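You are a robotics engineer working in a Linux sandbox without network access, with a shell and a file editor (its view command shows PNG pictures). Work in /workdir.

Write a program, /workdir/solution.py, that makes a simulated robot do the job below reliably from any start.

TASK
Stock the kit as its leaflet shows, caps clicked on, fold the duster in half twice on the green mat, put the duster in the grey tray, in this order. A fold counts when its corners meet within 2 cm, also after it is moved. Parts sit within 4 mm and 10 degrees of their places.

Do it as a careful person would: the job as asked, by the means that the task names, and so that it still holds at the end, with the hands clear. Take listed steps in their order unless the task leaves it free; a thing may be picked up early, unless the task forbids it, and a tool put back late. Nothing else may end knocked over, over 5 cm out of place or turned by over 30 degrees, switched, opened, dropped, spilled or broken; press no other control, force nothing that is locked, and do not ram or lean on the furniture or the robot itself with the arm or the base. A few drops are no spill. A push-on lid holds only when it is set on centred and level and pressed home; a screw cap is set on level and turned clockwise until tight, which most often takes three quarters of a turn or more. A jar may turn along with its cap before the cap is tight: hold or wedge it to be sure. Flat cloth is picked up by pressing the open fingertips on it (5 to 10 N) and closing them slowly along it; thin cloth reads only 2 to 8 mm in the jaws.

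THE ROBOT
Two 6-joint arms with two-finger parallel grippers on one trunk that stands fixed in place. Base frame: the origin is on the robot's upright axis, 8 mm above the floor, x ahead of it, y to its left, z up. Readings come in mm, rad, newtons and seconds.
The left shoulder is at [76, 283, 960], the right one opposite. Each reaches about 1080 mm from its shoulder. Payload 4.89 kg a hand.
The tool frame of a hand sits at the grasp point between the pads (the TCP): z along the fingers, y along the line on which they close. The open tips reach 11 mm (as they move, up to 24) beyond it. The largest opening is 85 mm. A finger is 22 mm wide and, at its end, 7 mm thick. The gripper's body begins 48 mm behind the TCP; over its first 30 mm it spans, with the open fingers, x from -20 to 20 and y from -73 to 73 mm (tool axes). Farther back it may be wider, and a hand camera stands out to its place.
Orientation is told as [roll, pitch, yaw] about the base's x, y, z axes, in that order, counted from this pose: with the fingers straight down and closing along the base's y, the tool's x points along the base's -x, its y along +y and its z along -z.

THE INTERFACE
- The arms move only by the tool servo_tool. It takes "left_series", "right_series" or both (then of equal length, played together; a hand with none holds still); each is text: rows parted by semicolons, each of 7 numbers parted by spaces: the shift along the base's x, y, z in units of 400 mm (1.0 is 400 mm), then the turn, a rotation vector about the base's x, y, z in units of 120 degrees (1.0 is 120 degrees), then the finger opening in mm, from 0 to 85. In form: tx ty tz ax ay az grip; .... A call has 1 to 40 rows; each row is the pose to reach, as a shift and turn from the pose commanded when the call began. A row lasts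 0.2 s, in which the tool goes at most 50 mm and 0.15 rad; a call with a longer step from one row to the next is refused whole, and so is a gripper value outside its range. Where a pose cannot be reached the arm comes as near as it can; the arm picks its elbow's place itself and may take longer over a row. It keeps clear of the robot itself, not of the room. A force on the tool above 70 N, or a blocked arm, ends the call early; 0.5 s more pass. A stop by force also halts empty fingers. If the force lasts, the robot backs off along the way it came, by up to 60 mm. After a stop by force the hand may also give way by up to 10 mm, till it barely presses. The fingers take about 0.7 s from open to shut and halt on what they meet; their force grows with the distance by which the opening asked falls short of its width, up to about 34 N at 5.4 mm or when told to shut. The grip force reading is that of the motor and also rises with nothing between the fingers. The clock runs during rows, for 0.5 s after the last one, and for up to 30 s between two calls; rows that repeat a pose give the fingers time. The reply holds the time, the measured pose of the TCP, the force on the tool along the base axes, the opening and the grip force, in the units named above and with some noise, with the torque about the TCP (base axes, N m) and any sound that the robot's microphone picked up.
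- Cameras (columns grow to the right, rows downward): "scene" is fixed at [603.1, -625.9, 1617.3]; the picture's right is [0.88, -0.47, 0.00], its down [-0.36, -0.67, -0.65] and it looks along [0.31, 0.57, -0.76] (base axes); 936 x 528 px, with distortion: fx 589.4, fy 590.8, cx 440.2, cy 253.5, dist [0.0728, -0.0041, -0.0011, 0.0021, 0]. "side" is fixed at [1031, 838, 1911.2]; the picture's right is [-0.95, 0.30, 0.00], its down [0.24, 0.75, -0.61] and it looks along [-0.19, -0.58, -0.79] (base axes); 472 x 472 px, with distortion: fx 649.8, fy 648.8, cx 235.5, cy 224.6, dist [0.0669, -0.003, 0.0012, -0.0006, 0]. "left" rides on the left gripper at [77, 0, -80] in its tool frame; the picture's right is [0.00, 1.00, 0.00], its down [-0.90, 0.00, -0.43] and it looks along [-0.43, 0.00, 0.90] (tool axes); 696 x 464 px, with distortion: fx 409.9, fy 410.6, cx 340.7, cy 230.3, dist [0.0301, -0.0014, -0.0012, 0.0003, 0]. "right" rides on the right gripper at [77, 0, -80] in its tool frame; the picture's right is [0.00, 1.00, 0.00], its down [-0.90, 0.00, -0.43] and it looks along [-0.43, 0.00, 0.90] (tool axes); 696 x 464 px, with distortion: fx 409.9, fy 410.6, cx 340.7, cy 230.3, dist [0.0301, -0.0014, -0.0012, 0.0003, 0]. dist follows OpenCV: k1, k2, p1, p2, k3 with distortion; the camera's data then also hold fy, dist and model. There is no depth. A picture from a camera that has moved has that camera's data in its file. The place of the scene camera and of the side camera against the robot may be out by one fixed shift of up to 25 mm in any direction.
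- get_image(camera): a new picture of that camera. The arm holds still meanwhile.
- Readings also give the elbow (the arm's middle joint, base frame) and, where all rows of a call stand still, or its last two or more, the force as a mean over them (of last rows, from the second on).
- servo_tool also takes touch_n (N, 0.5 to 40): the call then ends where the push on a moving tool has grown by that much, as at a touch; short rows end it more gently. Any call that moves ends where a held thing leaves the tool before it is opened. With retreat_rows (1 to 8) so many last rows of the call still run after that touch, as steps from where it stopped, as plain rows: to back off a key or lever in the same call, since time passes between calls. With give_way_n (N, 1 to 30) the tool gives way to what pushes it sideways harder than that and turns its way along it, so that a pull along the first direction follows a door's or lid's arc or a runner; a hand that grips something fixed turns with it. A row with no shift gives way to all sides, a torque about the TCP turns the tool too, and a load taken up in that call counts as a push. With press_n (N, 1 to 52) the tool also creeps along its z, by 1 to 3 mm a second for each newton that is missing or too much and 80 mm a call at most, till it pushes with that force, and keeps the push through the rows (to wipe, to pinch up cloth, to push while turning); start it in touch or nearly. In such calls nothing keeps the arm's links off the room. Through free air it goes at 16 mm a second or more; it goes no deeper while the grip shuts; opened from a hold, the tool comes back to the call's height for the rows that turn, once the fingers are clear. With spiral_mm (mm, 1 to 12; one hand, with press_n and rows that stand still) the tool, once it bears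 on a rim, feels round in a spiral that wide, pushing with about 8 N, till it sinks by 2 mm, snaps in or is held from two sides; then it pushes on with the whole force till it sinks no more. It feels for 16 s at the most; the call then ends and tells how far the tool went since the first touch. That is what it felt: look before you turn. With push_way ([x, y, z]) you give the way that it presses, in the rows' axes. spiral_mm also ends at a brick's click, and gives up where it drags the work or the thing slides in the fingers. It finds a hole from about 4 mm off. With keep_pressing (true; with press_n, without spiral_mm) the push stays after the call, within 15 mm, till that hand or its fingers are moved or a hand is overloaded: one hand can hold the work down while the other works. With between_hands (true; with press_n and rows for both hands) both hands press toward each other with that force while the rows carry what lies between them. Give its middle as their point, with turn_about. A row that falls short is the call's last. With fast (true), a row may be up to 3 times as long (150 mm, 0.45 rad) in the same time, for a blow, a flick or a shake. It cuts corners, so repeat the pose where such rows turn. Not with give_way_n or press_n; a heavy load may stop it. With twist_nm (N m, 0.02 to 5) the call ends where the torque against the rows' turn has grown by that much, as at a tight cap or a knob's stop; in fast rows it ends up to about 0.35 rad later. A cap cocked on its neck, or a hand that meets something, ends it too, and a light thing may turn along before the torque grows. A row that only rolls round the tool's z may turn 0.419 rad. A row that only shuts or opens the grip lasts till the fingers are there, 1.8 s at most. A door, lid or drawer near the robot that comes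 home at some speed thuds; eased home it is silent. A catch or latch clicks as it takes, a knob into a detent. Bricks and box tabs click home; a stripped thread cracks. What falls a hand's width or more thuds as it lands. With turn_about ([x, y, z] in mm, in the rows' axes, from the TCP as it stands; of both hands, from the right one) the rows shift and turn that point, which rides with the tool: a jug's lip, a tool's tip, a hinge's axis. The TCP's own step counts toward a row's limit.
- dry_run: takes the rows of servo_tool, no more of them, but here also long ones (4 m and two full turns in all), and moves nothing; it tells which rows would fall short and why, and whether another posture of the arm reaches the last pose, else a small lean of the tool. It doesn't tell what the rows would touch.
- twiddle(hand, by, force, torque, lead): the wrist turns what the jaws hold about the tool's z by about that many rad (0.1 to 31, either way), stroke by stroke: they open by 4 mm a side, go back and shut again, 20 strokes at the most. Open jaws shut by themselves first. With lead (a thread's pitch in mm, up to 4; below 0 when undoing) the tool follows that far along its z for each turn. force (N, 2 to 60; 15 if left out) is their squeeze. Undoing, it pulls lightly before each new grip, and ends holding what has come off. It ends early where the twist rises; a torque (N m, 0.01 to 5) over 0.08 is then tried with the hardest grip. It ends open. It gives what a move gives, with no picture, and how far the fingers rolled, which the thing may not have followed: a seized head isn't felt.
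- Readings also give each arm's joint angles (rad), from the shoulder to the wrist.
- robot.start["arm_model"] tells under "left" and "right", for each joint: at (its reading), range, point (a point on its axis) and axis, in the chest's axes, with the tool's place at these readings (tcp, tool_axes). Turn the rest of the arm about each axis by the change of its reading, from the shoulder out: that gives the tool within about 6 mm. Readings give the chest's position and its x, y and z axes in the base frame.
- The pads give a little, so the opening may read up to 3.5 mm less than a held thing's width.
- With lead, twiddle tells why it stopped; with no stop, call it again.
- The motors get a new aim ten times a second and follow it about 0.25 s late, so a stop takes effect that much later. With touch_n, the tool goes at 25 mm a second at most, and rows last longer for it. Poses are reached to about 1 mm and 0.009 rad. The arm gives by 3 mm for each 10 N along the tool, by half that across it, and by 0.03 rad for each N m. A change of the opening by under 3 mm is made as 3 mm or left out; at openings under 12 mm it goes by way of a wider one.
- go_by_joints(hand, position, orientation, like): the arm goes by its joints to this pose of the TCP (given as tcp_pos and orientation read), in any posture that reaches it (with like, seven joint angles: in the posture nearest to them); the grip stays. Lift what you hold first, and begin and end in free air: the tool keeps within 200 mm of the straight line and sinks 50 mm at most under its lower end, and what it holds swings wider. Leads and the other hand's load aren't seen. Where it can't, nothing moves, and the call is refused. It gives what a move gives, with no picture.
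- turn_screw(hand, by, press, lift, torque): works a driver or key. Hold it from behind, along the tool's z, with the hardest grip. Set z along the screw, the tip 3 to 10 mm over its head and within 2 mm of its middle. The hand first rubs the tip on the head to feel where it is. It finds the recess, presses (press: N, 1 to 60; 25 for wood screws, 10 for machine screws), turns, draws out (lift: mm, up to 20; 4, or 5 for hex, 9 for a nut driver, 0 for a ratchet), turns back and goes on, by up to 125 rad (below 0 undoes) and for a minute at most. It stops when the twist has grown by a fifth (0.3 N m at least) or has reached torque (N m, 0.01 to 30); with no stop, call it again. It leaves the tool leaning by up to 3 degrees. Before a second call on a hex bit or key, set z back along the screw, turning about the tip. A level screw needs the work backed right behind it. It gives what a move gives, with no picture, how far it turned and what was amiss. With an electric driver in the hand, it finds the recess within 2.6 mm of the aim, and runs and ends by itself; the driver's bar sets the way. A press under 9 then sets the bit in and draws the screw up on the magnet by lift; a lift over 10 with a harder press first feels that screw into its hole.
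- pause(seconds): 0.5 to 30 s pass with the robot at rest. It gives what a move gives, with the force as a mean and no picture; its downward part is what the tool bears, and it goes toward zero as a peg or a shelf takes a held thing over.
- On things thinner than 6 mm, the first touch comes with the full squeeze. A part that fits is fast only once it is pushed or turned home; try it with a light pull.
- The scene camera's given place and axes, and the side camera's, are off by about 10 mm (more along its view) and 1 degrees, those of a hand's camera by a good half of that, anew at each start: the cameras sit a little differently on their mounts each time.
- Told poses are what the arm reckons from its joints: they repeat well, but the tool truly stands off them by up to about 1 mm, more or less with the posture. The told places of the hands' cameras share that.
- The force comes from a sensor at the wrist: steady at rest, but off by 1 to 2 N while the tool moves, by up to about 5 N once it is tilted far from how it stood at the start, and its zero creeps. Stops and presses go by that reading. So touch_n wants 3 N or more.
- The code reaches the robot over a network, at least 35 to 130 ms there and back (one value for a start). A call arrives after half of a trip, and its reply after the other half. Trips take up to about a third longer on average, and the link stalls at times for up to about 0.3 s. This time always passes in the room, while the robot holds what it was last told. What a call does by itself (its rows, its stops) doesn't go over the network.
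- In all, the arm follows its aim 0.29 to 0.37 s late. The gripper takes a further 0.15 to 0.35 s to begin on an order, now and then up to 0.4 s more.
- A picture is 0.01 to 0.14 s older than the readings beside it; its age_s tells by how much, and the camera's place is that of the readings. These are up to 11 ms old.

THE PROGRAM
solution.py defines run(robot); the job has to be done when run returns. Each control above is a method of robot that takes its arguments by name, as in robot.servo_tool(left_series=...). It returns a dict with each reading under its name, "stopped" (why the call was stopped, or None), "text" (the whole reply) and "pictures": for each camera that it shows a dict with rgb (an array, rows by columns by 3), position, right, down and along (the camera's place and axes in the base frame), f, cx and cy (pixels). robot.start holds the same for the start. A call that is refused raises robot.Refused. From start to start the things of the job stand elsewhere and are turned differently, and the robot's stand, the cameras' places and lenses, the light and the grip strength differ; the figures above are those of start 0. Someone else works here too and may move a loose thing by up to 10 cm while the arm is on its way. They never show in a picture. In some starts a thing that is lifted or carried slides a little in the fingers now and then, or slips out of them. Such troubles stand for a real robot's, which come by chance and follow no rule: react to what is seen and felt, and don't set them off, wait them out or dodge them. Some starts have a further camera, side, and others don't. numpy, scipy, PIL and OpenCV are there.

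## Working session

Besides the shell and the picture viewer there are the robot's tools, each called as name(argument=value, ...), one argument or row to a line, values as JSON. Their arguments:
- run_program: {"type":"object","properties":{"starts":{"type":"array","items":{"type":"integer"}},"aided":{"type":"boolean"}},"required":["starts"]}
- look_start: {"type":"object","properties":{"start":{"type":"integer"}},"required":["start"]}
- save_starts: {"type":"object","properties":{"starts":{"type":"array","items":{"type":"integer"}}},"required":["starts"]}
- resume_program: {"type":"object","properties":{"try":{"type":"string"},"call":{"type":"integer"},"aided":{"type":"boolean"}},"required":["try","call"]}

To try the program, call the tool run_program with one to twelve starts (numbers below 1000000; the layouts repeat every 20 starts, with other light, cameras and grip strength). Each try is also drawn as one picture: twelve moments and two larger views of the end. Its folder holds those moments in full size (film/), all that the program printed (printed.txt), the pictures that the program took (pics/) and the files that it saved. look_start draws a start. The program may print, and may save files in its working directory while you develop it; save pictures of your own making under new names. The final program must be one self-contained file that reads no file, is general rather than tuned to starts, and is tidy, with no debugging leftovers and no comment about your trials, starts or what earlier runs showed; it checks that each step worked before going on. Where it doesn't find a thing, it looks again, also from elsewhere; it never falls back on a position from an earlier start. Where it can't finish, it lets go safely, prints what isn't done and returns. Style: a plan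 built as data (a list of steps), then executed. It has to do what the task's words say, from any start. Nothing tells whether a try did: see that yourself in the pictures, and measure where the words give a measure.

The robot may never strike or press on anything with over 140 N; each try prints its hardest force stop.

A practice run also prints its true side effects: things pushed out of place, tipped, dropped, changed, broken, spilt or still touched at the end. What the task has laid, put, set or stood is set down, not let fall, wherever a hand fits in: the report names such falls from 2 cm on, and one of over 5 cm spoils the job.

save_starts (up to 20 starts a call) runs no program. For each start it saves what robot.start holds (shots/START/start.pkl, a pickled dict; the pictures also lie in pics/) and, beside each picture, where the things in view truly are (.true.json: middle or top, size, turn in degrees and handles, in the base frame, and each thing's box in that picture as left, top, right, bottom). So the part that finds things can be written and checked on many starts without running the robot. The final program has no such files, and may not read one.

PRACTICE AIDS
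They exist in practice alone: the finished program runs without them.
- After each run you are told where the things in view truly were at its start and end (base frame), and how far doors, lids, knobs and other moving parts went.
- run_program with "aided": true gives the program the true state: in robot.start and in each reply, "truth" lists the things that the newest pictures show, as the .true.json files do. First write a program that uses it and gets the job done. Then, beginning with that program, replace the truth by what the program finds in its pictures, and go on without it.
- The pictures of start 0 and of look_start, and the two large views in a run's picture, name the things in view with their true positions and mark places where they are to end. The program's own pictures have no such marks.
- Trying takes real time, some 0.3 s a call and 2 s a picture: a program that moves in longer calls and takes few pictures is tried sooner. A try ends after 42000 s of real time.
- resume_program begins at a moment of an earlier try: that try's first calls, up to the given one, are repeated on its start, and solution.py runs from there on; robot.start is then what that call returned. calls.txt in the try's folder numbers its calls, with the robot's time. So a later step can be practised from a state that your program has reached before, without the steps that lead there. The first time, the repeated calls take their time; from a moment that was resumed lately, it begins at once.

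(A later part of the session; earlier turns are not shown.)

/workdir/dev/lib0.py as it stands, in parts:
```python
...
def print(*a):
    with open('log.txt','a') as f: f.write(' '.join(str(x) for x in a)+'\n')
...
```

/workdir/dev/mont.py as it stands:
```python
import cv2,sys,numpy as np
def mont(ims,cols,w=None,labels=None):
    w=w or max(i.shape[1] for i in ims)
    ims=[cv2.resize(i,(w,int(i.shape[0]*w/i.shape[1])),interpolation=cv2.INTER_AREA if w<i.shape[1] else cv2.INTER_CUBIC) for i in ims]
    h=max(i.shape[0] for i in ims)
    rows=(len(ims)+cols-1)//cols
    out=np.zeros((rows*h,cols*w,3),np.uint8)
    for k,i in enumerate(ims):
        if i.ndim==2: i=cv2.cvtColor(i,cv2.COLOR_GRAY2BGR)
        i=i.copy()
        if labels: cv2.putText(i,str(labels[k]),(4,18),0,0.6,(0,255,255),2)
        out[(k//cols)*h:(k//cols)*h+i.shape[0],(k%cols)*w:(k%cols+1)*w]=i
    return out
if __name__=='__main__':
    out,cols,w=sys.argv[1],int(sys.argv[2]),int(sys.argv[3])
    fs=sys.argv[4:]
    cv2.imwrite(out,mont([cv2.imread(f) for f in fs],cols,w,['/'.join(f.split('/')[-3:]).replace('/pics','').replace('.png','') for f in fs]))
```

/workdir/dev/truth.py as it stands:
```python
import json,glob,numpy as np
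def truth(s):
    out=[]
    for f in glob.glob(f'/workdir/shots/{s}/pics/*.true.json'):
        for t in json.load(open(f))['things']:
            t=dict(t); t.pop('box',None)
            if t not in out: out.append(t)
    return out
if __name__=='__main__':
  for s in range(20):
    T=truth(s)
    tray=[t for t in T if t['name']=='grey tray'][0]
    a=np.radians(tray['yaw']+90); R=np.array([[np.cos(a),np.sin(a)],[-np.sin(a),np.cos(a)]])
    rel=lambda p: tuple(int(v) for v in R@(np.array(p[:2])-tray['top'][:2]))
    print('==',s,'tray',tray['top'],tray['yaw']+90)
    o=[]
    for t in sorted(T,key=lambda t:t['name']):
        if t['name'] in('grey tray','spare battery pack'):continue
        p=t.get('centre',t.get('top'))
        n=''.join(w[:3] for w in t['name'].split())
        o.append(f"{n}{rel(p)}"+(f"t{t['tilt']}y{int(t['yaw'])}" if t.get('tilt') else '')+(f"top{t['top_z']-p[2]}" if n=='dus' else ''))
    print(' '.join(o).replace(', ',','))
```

View /workdir/v/a.png

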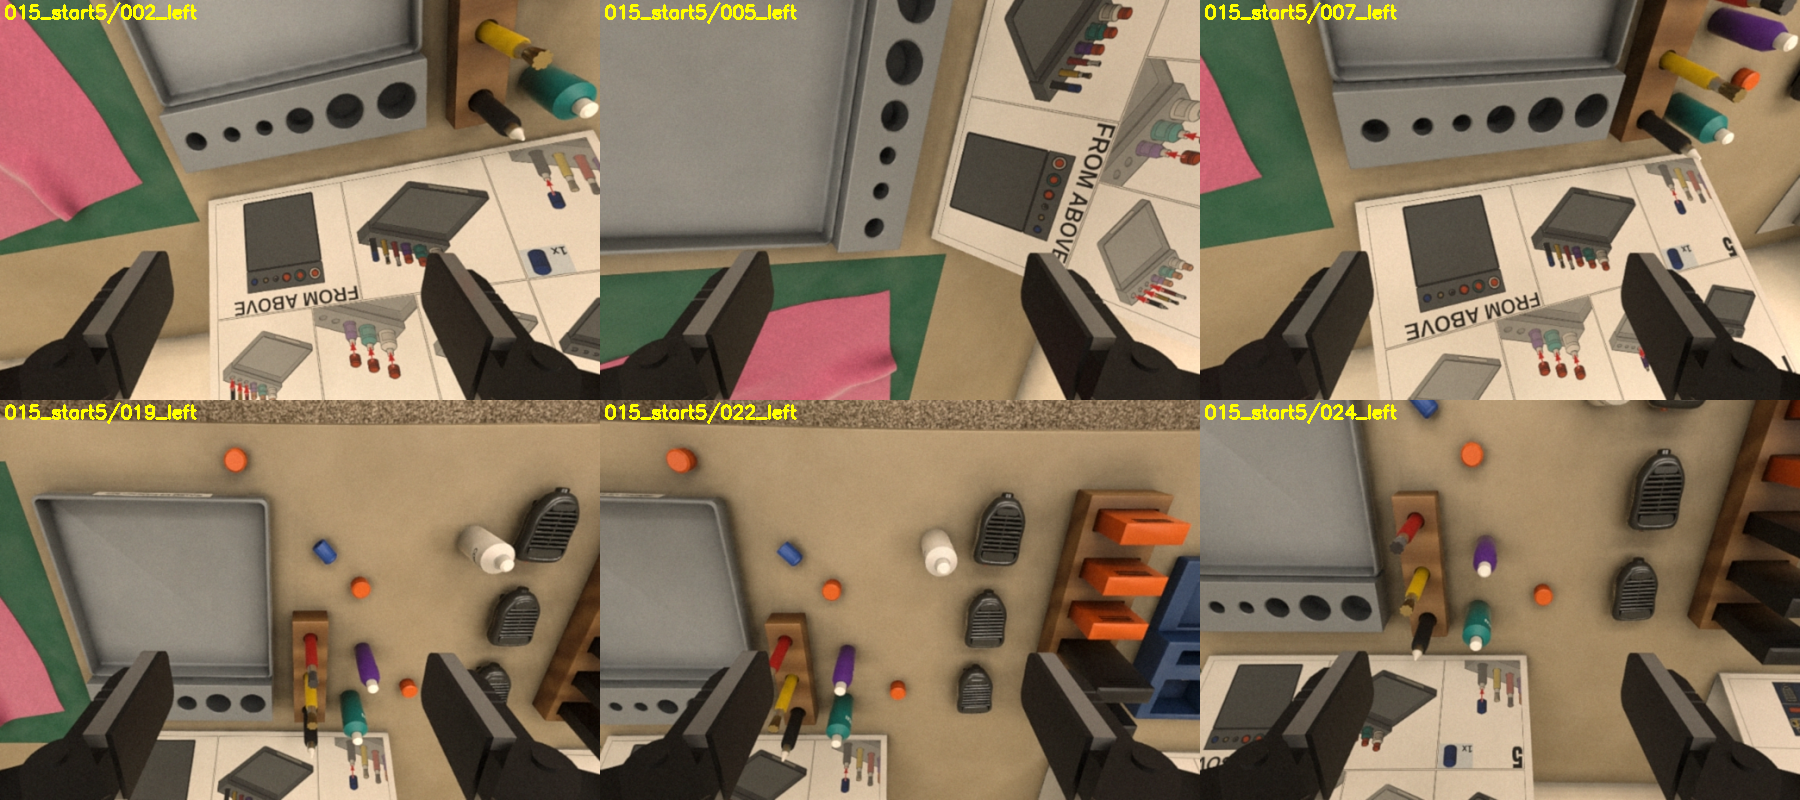

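```bash
cd /workdir && python3 dev/mont.py v/a.png 3 640 runs/015_start5/pics/{050,056,060,070,076,083}_left.png && python3 dev/mont.py v/b.png 3 640 runs/015_start5/pics/{091,096,099,102,106}_right.png; python3 - <<'E'
import sys; sys.path.insert(0,'dev')
from truth import truth
for t in truth(5): print(t)
E
cat runs/015_start5/printed.txt | head -20; ls runs/015_start5
```

```text
{'name': 'contact cleaner bottle', 'centre': [393.0, 719.0, 774.0], 'size': [32.0, 32.0, 80.0], 'yaw': 56.0, 'tilt': 0, 'foot_top_z': [734.0, 814.0]}
{'name': 'screen cleaner bottle', 'centre': [656.0, 662.0, 774.0], 'size': [32.0, 32.0, 80.0], 'yaw': -172.0, 'tilt': 0, 'foot_top_z': [734.0, 814.0]}
{'name': 'swab tube', 'centre': [569.0, 651.0, 774.0], 'size': [24.0, 24.0, 80.0], 'yaw': 145.0, 'tilt': 0, 'foot_top_z': [734.0, 814.0]}
{'name': 'soft brush', 'centre': [552.0, 573.0, 792.0], 'size': [14.0, 14.0, 104.0], 'yaw': -75.0, 'tilt': 0, 'foot_top_z': [740.0, 844.0]}
{'name': 'brass brush', 'centre': [610.0, 588.0, 792.0], 'size': [14.0, 14.0, 104.0], 'yaw': -75.0, 'tilt': 0, 'foot_top_z': [740.0, 844.0]}
{'name': 'contact pen', 'centre': [668.0, 604.0, 789.0], 'size': [18.0, 18.0, 98.0], 'yaw': -75.0, 'tilt': 0, 'foot_top_z': [740.0, 838.0]}
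{'name': 'bottle cap', 'centre': [373.0, 446.0, 743.0], 'size': [22.0, 22.0, 18.0], 'yaw': 172.0, 'tilt': 0, 'foot_top_z': [734.0, 752.0]}
{'name': 'bottle cap', 'centre': [611.0, 733.0, 743.0], 'size': [22.0, 22.0, 18.0], 'yaw': 28.0, 'tilt': 0, 'foot_top_z': [734.0, 752.0]}
{'name': 'bottle cap', 'centre': [478.0, 615.0, 743.0], 'size': [22.0, 22.0, 18.0], 'yaw': -98.0, 'tilt': 0, 'foot_top_z': [734.0, 752.0]}
{'name': 'pen cap', 'centre': [445.0, 561.0, 743.0], 'size': [18.0, 18.0, 25.0], 'yaw': 56.0, 'tilt': 90, 'foot_top_z': [734.0, 752.0]}
{'name': 'duster', 'centre': [699.0, 55.0, 736.0], 'corners': [[478.0, 130.0, 736.0], [616.0, -167.0, 735.0], [915.0, -14.0, 735.0], [786.0, 258.0, 735.0]], 'top_z': 757.0, 'own_corners': [[478.0, 130.0, 736.0], [616.0, -167.0, 735.0], [915.0, -14.0, 735.0], [786.0, 258.0, 735.0]], 'lies_open': 0.97}
{'name': 'green mat', 'top': [690.0, 63.0, 734.0], 'size': [420.0, 420.0], 'yaw': -76.0}
{'name': 'grey tray', 'top': [542.0, 397.0, 738.0], 'size': [228.0, 222.0], 'yaw': -76.0}
{'name': 'brush holder', 'centre': [610.0, 588.0, 748.0], 'size': [44.0, 170.0, 28.0], 'yaw': -75.0, 'tilt': 0, 'foot_top_z': [734.0, 762.0]}
{'name': 'cleaning kit', 'centre': [574.0, 405.0, 754.0], 'size': [240.0, 300.0, 40.0], 'yaw': -76.0, 'tilt': 0, 'foot_top_z': [734.0, 774.0]}
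{'name': 'small microphone', 'centre': [357.0, 779.0, 749.0], 'size': [49.0, 79.0, 30.0], 'yaw': -79.0, 'tilt': 0, 'foot_top_z': [734.0, 763.0]}
calls.txt
film
film.png
log.txt
pics
printed.txt
solution.py
```

View /workdir/v/a.png

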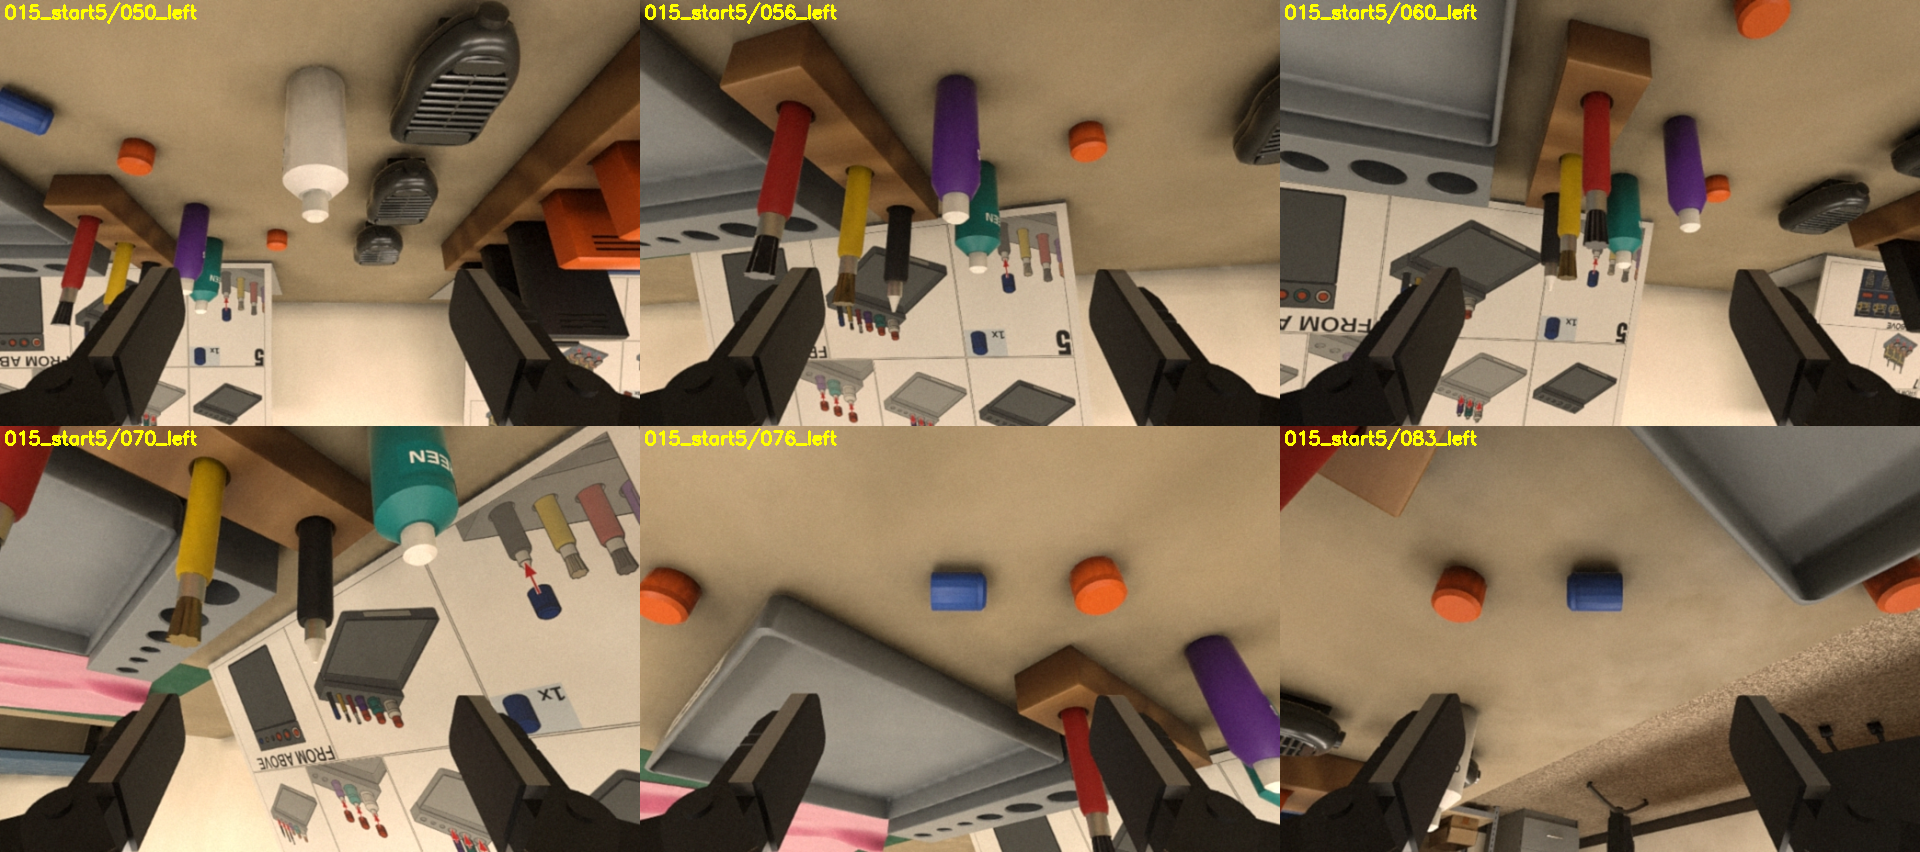

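View /workdir/v/b.png

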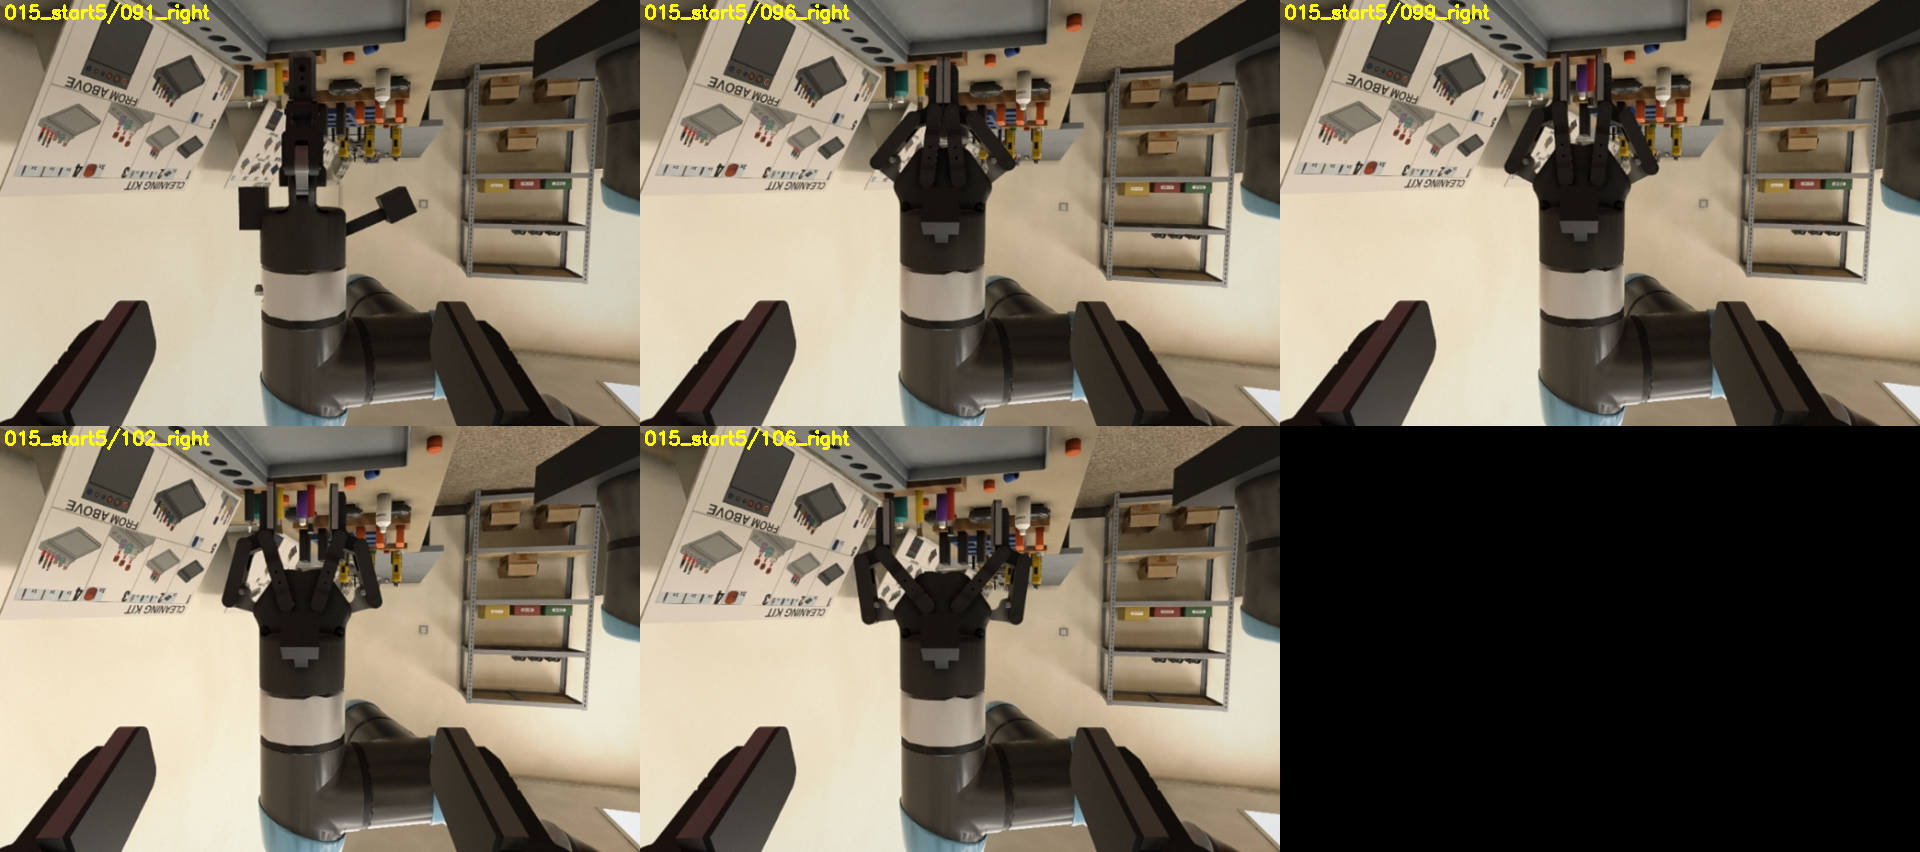

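```bash
cd /workdir && cat > dev/geo.py <<'E'
import json,cv2,numpy as np,glob
from scipy.spatial.transform import Rotation as Rot
from scipy.optimize import least_squares
np.set_printoptions(precision=2,suppress=True,linewidth=200)
def pic(f):
    d=json.load(open(f.replace('.png','.json'))); d['rgb']=cv2.imread(f)[...,::-1].copy(); return d
class Cam:
    def __init__(s,d):
        s.rgb=d['rgb']; s.p0=np.array(d['position'],float)
        s.R0=Rot.from_matrix(np.array([d['right'],d['down'],d['along']]).T).as_matrix()
        s.K=np.array([[d['f'],0,d['cx']],[0,d.get('fy',d['f']),d['cy']],[0,0,1.]]); s.dist=np.array(d.get('dist',[0]*5),float)
        s.fix(np.zeros(6))
    def fix(s,m):
        s.p=s.p0+s.R0@m[:3]; s.R=s.R0@Rot.from_rotvec(m[3:6]/1000).as_matrix(); return s
    def project(s,P):
        P=np.asarray(P,float); c=(P-s.p)@s.R; x,y=c[...,0]/c[...,2],c[...,1]/c[...,2]; r=x*x+y*y; k1,k2,p1,p2,k3=s.dist
        g=1+r*(k1+r*(k2+r*k3))
        return np.stack([s.K[0,0]*(x*g+2*p1*x*y+p2*(r+2*x*x))+s.K[0,2],s.K[1,1]*(y*g+p1*(r+2*y*y)+2*p2*x*y)+s.K[1,2]],-1)
    def norm(s,px):
        n=cv2.undistortPoints(np.asarray(px,float).reshape(-1,1,2),s.K,s.dist).reshape(-1,2); n=np.c_[n,np.ones(len(n))]
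        return n/np.linalg.norm(n,axis=1,keepdims=True)
    def rays(s,px): return s.norm(px)@s.R.T
    def onz(s,px,z):
        d=s.rays(px); return s.p+d*((z-s.p[2])/d[:,2:])
    def ortho(s,o,ex,ey,xr,yr,res):
        X,Y=np.meshgrid(np.arange(*xr,res),np.arange(*yr,res)); px=s.project(o+X[...,None]*ex+Y[...,None]*ey).astype(np.float32)
        return cv2.remap(s.rgb,px[...,0],px[...,1],cv2.INTER_CUBIC)
def grid(im,xr,yr,res,step=10):
    im=im[...,::-1].copy(); o=im.copy()
    for x in range(int(np.ceil(xr[0]/step))*step,xr[1],step):
        u=int(round((x-xr[0])/res)); cv2.line(o,(u,0),(u,im.shape[0]),(0,255,255),1)
    for y in range(int(np.ceil(yr[0]/step))*step,yr[1],step):
        u=int(round((y-yr[0])/res)); cv2.line(o,(0,u),(im.shape[1],u),(0,255,255),1)
    im=cv2.addWeighted(im,.7,o,.3,0)
    for x in range(int(np.ceil(xr[0]/step/2))*step*2,xr[1],step*2): cv2.putText(im,str(x),(int((x-xr[0])/res)-8,12),0,.4,(0,255,0),1)
    for y in range(int(np.ceil(yr[0]/step/2))*step*2,yr[1],step*2): cv2.putText(im,str(y),(0,int((y-yr[0])/res)+4),0,.4,(0,255,0),1)
    return im
E
cat > dev/t1.py <<'E'
from geo import *
import time
C=[Cam(pic(f)) for f in sorted(glob.glob('/workdir/runs/015_start5/pics/*_left.png'))[:12]]
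t=time.time()
sift=cv2.SIFT_create(1500,contrastThreshold=0.02,enable_precise_upscale=True)
F=[]
for c in C:
    g=cv2.cvtColor(c.rgb,cv2.COLOR_RGB2GRAY); m=np.full(g.shape,255,np.uint8); m[275:,:215]=0; m[275:,475:]=0
    k,d=sift.detectAndCompute(g,m); F.append((c.norm([p.pt for p in k]),d))
print([len(f[0]) for f in F],time.time()-t)
bf=cv2.BFMatcher(); I=[];J=[];A=[];B=[]
for i in range(len(C)):
    for j in range(i):
        for a,b in bf.knnMatch(F[i][1],F[j][1],2):
            if a.distance<.75*b.distance: I.append(i);J.append(j);A.append(F[i][0][a.queryIdx]);B.append(F[j][0][a.trainIdx])
I,J,A,B=map(np.array,(I,J,A,B))
def res(m):
    for k,c in enumerate(C):
        c.fix(m[:6]+(m[9+6*k:15+6*k] if len(m)>9 else 0))
    R=np.array([c.R for c in C]);P=np.array([c.p for c in C])
    def adj(a):
        if len(m)<=6: return a
        a=a/a[:,2:]; a=a*[1+m[6]/1000,1+m[6]/1000,1]+[m[7]/410,m[8]/410,0]; return a/np.linalg.norm(a,axis=1,keepdims=True)
    a=np.einsum('nij,nj->ni',R[I],adj(A));b=np.einsum('nij,nj->ni',R[J],adj(B));t=P[I]-P[J]
    ta,tb=np.cross(t,a),np.cross(t,b)
    return 410*np.sum(ta*b,1)/np.sqrt((ta**2).sum(1)+(tb**2).sum(1))
ok=abs(res(np.zeros(6)))<15; I,J,A,B=I[ok],J[ok],A[ok],B[ok]; print(len(I),time.time()-t)
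for n in (6,9,9+6*len(C)):
    pr=np.r_[[6]*3,[10]*3,[10,3,3],[.3,.3,.3,.5,.5,.5]*len(C)][:n]
    s=least_squares(lambda m:np.r_[res(m),m/pr*.3],np.zeros(n),loss='soft_l1',f_scale=.3)
    s=least_squares(lambda m:np.r_[res(m),m/pr*.3],s.x,loss='cauchy',f_scale=.3)
    print(s.x[:9],np.median(abs(res(s.x))))
print(s.x[9:].reshape(-1,6))
E
cd dev && python3 t1.py
```

```text
[1283, 1186, 948, 1185, 1063, 1093, 945, 1159, 1219, 1217, 856, 953] 0.7136242389678955
5086 1.216623067855835
[-0.45  5.13 -2.16  5.22  0.08 -6.26] 0.28582175709157454
[-0.37  4.89 -1.32  7.41  0.06 -6.19  2.22 -0.11  1.22] 0.2842421803818874
[-0.18  5.49 -5.35  3.32 -0.87 -7.15 -7.54  0.25 -1.2 ] 0.18016521540681954
[[ 0.05 -0.18 -0.09 -0.26  0.44  0.91]
 [ 0.14  0.05 -0.17  0.08  0.05  0.11]
 [-0.01 -0.08 -0.06  0.04  0.43 -0.33]
 [-0.12  3.16 -0.37  7.46 -0.02  1.7 ]
 [ 0.11  0.11  0.5   0.08 -0.03 -0.84]
 [ 1.19  0.05  0.51 -0.63 -3.54 -1.01]
 [ 0.   -0.16  0.93 -0.04 -0.11  0.15]
 [ 0.1   0.33  0.02  0.43 -0.07 -0.01]
 [-0.09  0.18 -0.56 -0.36 -0.09  0.11]
 [ 0.03 -0.14 -0.04  0.35 -0.3   0.04]
 [-0.15 -4.08  0.18 -8.3  -0.12 -1.3 ]
 [-0.32 -0.03  0.07  0.05  1.4   0.08]]
```

```bash
cd /workdir && cat > dev/t2.py <<'E'
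from geo import *
from mont import mont
from scipy.ndimage import map_coordinates as mc, gaussian_filter
P='/workdir/runs/015_start5/pics/'
C=[Cam(pic(P+f'{k:03d}_left.png')).fix(np.array([-.45,5.13,-2.16,5.22,.08,-6.26])) for k in (2,5,7,10,12,15,17)]
def rz(a): return Rot.from_euler('z',a).as_matrix()
a=np.radians(14); o=np.array([542,397,734.])
ims=[grid(c.ortho(o+[0,0,40],rz(a)[:,1],rz(a)[:,0],(-130,130),(110,195),.25),(-130,130),(110,195),.25) for c in C[:6]]
cv2.imwrite('/workdir/v/a.png',mont(ims,2,950))
E
cd dev && python3 t2.py
```

```text
(no output)
```

View /workdir/v/a.png

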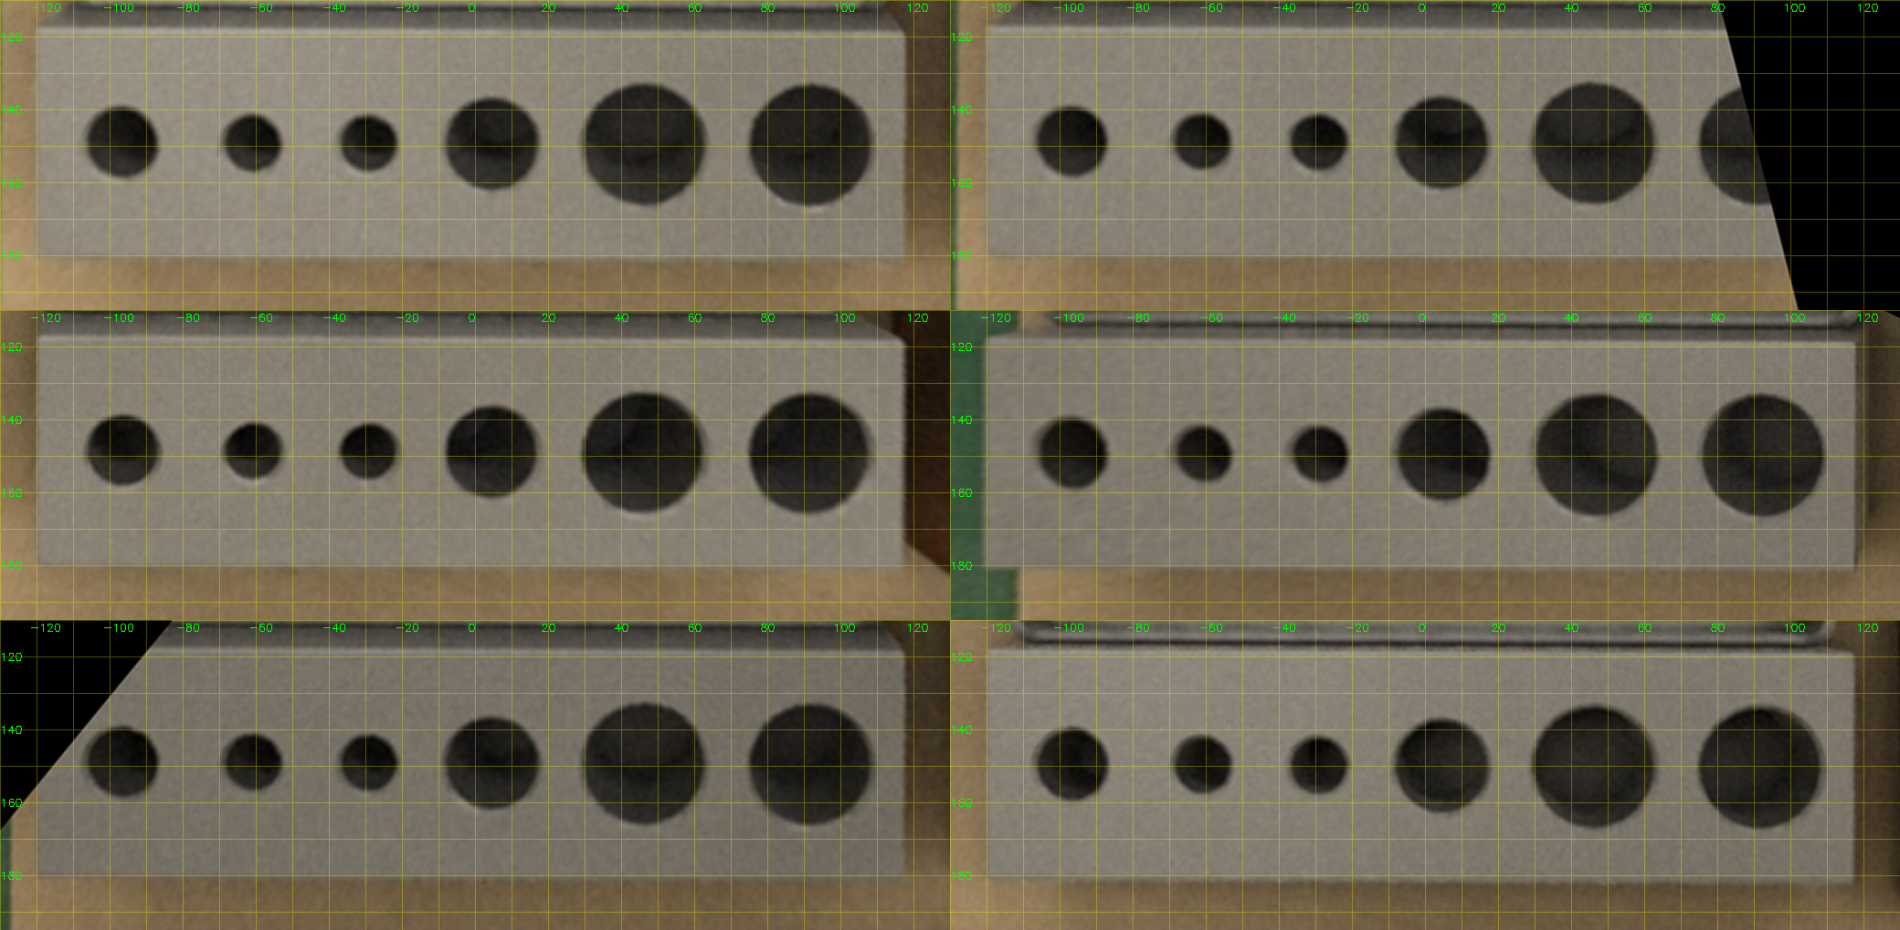

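```bash
cd /workdir && cat > dev/t3.py <<'E'
from geo import *
from mont import mont
from truth import truth
P='/workdir/runs/015_start5/pics/'
m=np.array([-.45,5.13,-3.5,5.22,.08,-6.26])
T=truth(5); ims=[]
Z=np.array([0,0,1.])
for n,k,i in (('contact cleaner bottle',50,0),('swab tube',56,0),('screen cleaner bottle',70,0),('soft brush',56,0),('brass brush',70,0),('contact pen',70,0),('bottle cap',76,2)):
    c=Cam(pic(P+f'{k:03d}_left.png')).fix(m); t=[t for t in T if t['name']==n][i]
    o=np.array([*t['centre'][:2],t['foot_top_z'][0]]); v=o+Z*70-c.p; ex=np.cross(v,Z); ex/=np.linalg.norm(ex)
    print(n,np.degrees(np.arcsin(-v[2]/np.linalg.norm(v))))
    ims.append(grid(c.ortho(o,ex,-Z,(-20,20),(-115,15),.15),(-20,20),(-115,15),.15))
cv2.imwrite('/workdir/v/a.png',mont(ims,7))
ims=[]
for k in (91,96,102,106):
    c=Cam(pic(P+f'{k:03d}_right.png')); c.rgb=(255*(c.rgb/255)**.6).astype(np.uint8)
    ims.append(grid(c.ortho(np.array([560,200,900.]),np.array([1.,0,0]),-Z,(-110,110),(-200,40),.45),(-110,110),(-200,40),.45))
cv2.imwrite('/workdir/v/b.png',mont(ims,4))
E
cd dev && python3 t3.py
```

```text
contact cleaner bottle 26.587165832407877
swab tube 26.049074979703605
screen cleaner bottle 37.6092474700297
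soft brush 23.524517988880948
brass brush 33.59345397592659
contact pen 28.80465297921371
bottle cap 25.73510154461454
```

View /workdir/v/a.png

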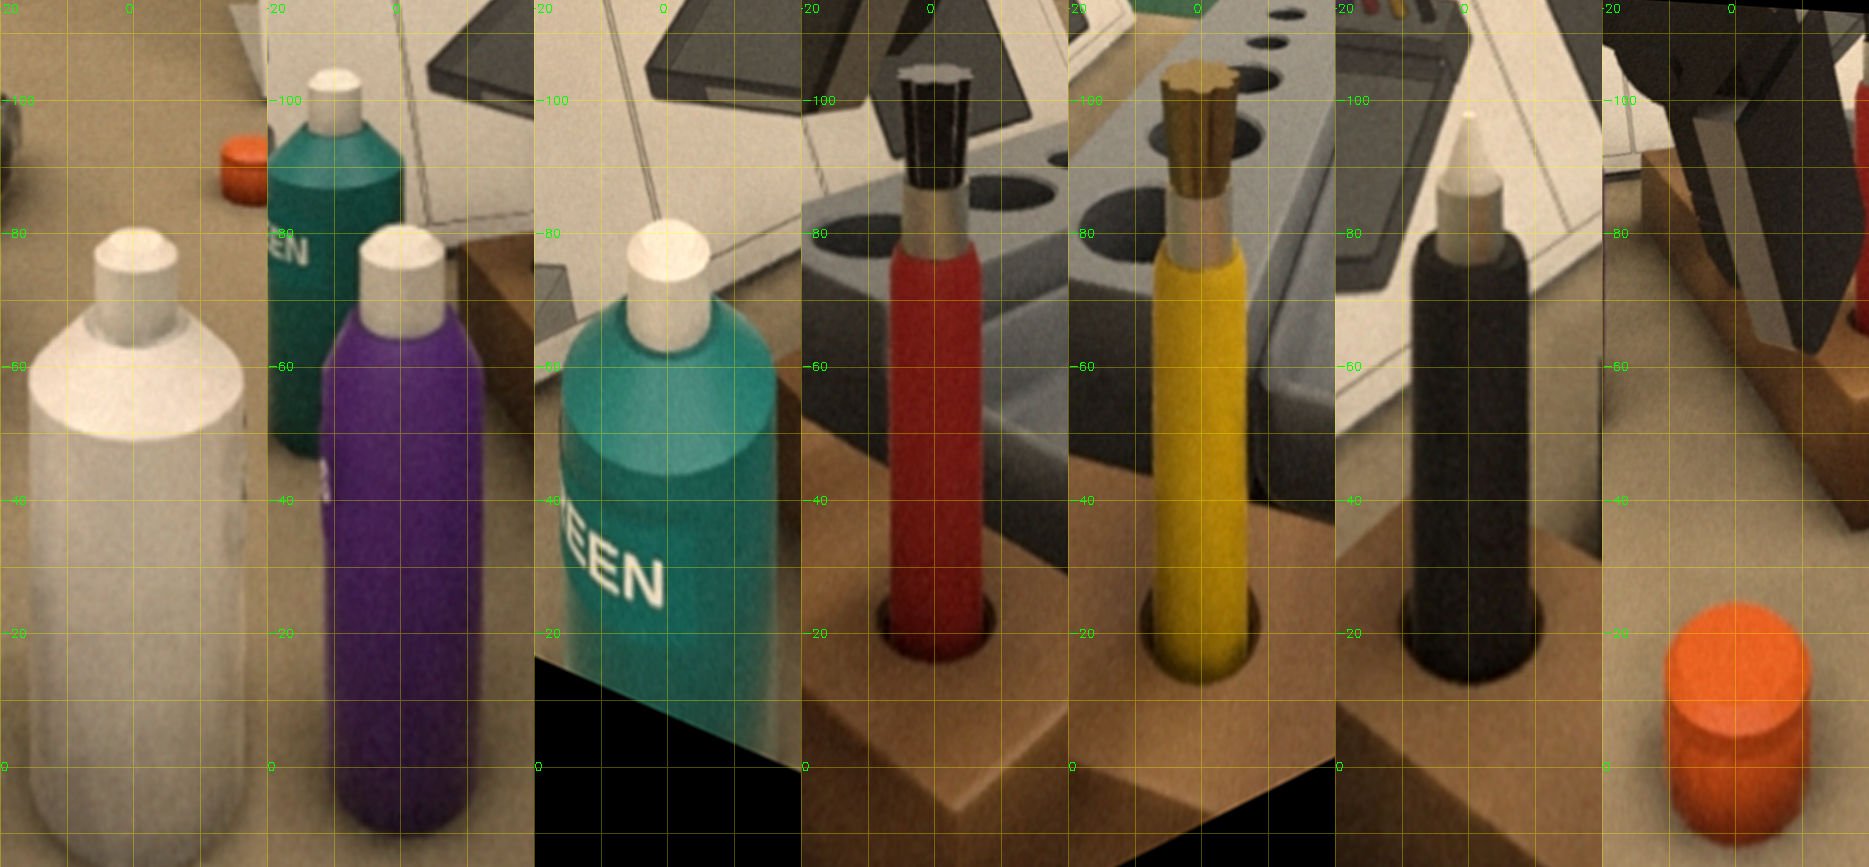

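View /workdir/v/b.png

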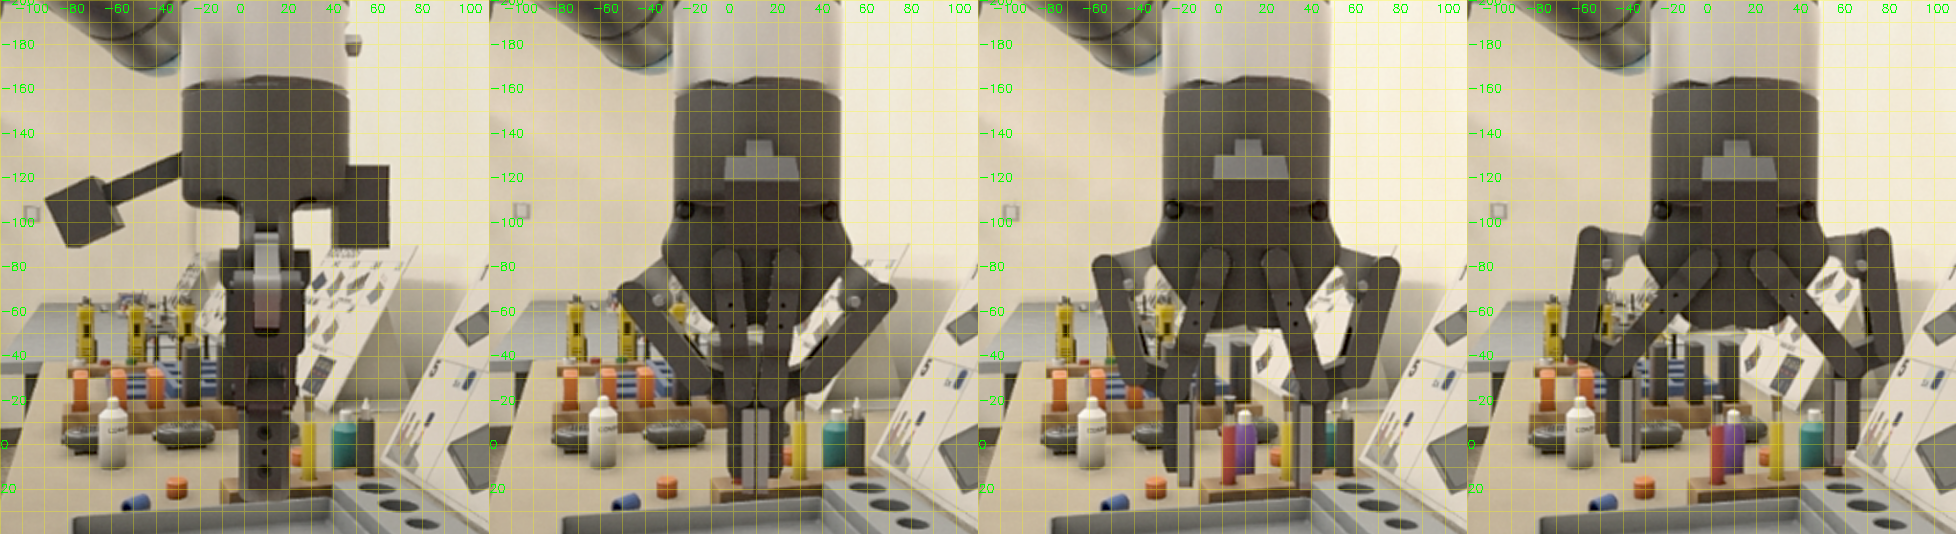

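```bash
cd /workdir && cat > dev/t4.py <<'E'
from geo import *
from mont import mont
from truth import truth
def rz(a): return Rot.from_euler('z',a).as_matrix()
ims=[];L=[]
for s in range(20):
    t=[t for t in truth(s) if t['name']=='grey tray'][0]; a=np.radians(t['yaw']+90); o=np.array(t['top'])-[0,0,4]
    ims.append(cv2.imread(glob.glob(f'/workdir/shots/{s}/pics/*left.png')[0]))
cv2.imwrite('/workdir/v/a.png',mont(ims,5,380,list(range(20))))
E
cd dev && python3 t4.py
```

```text
(no output)
```

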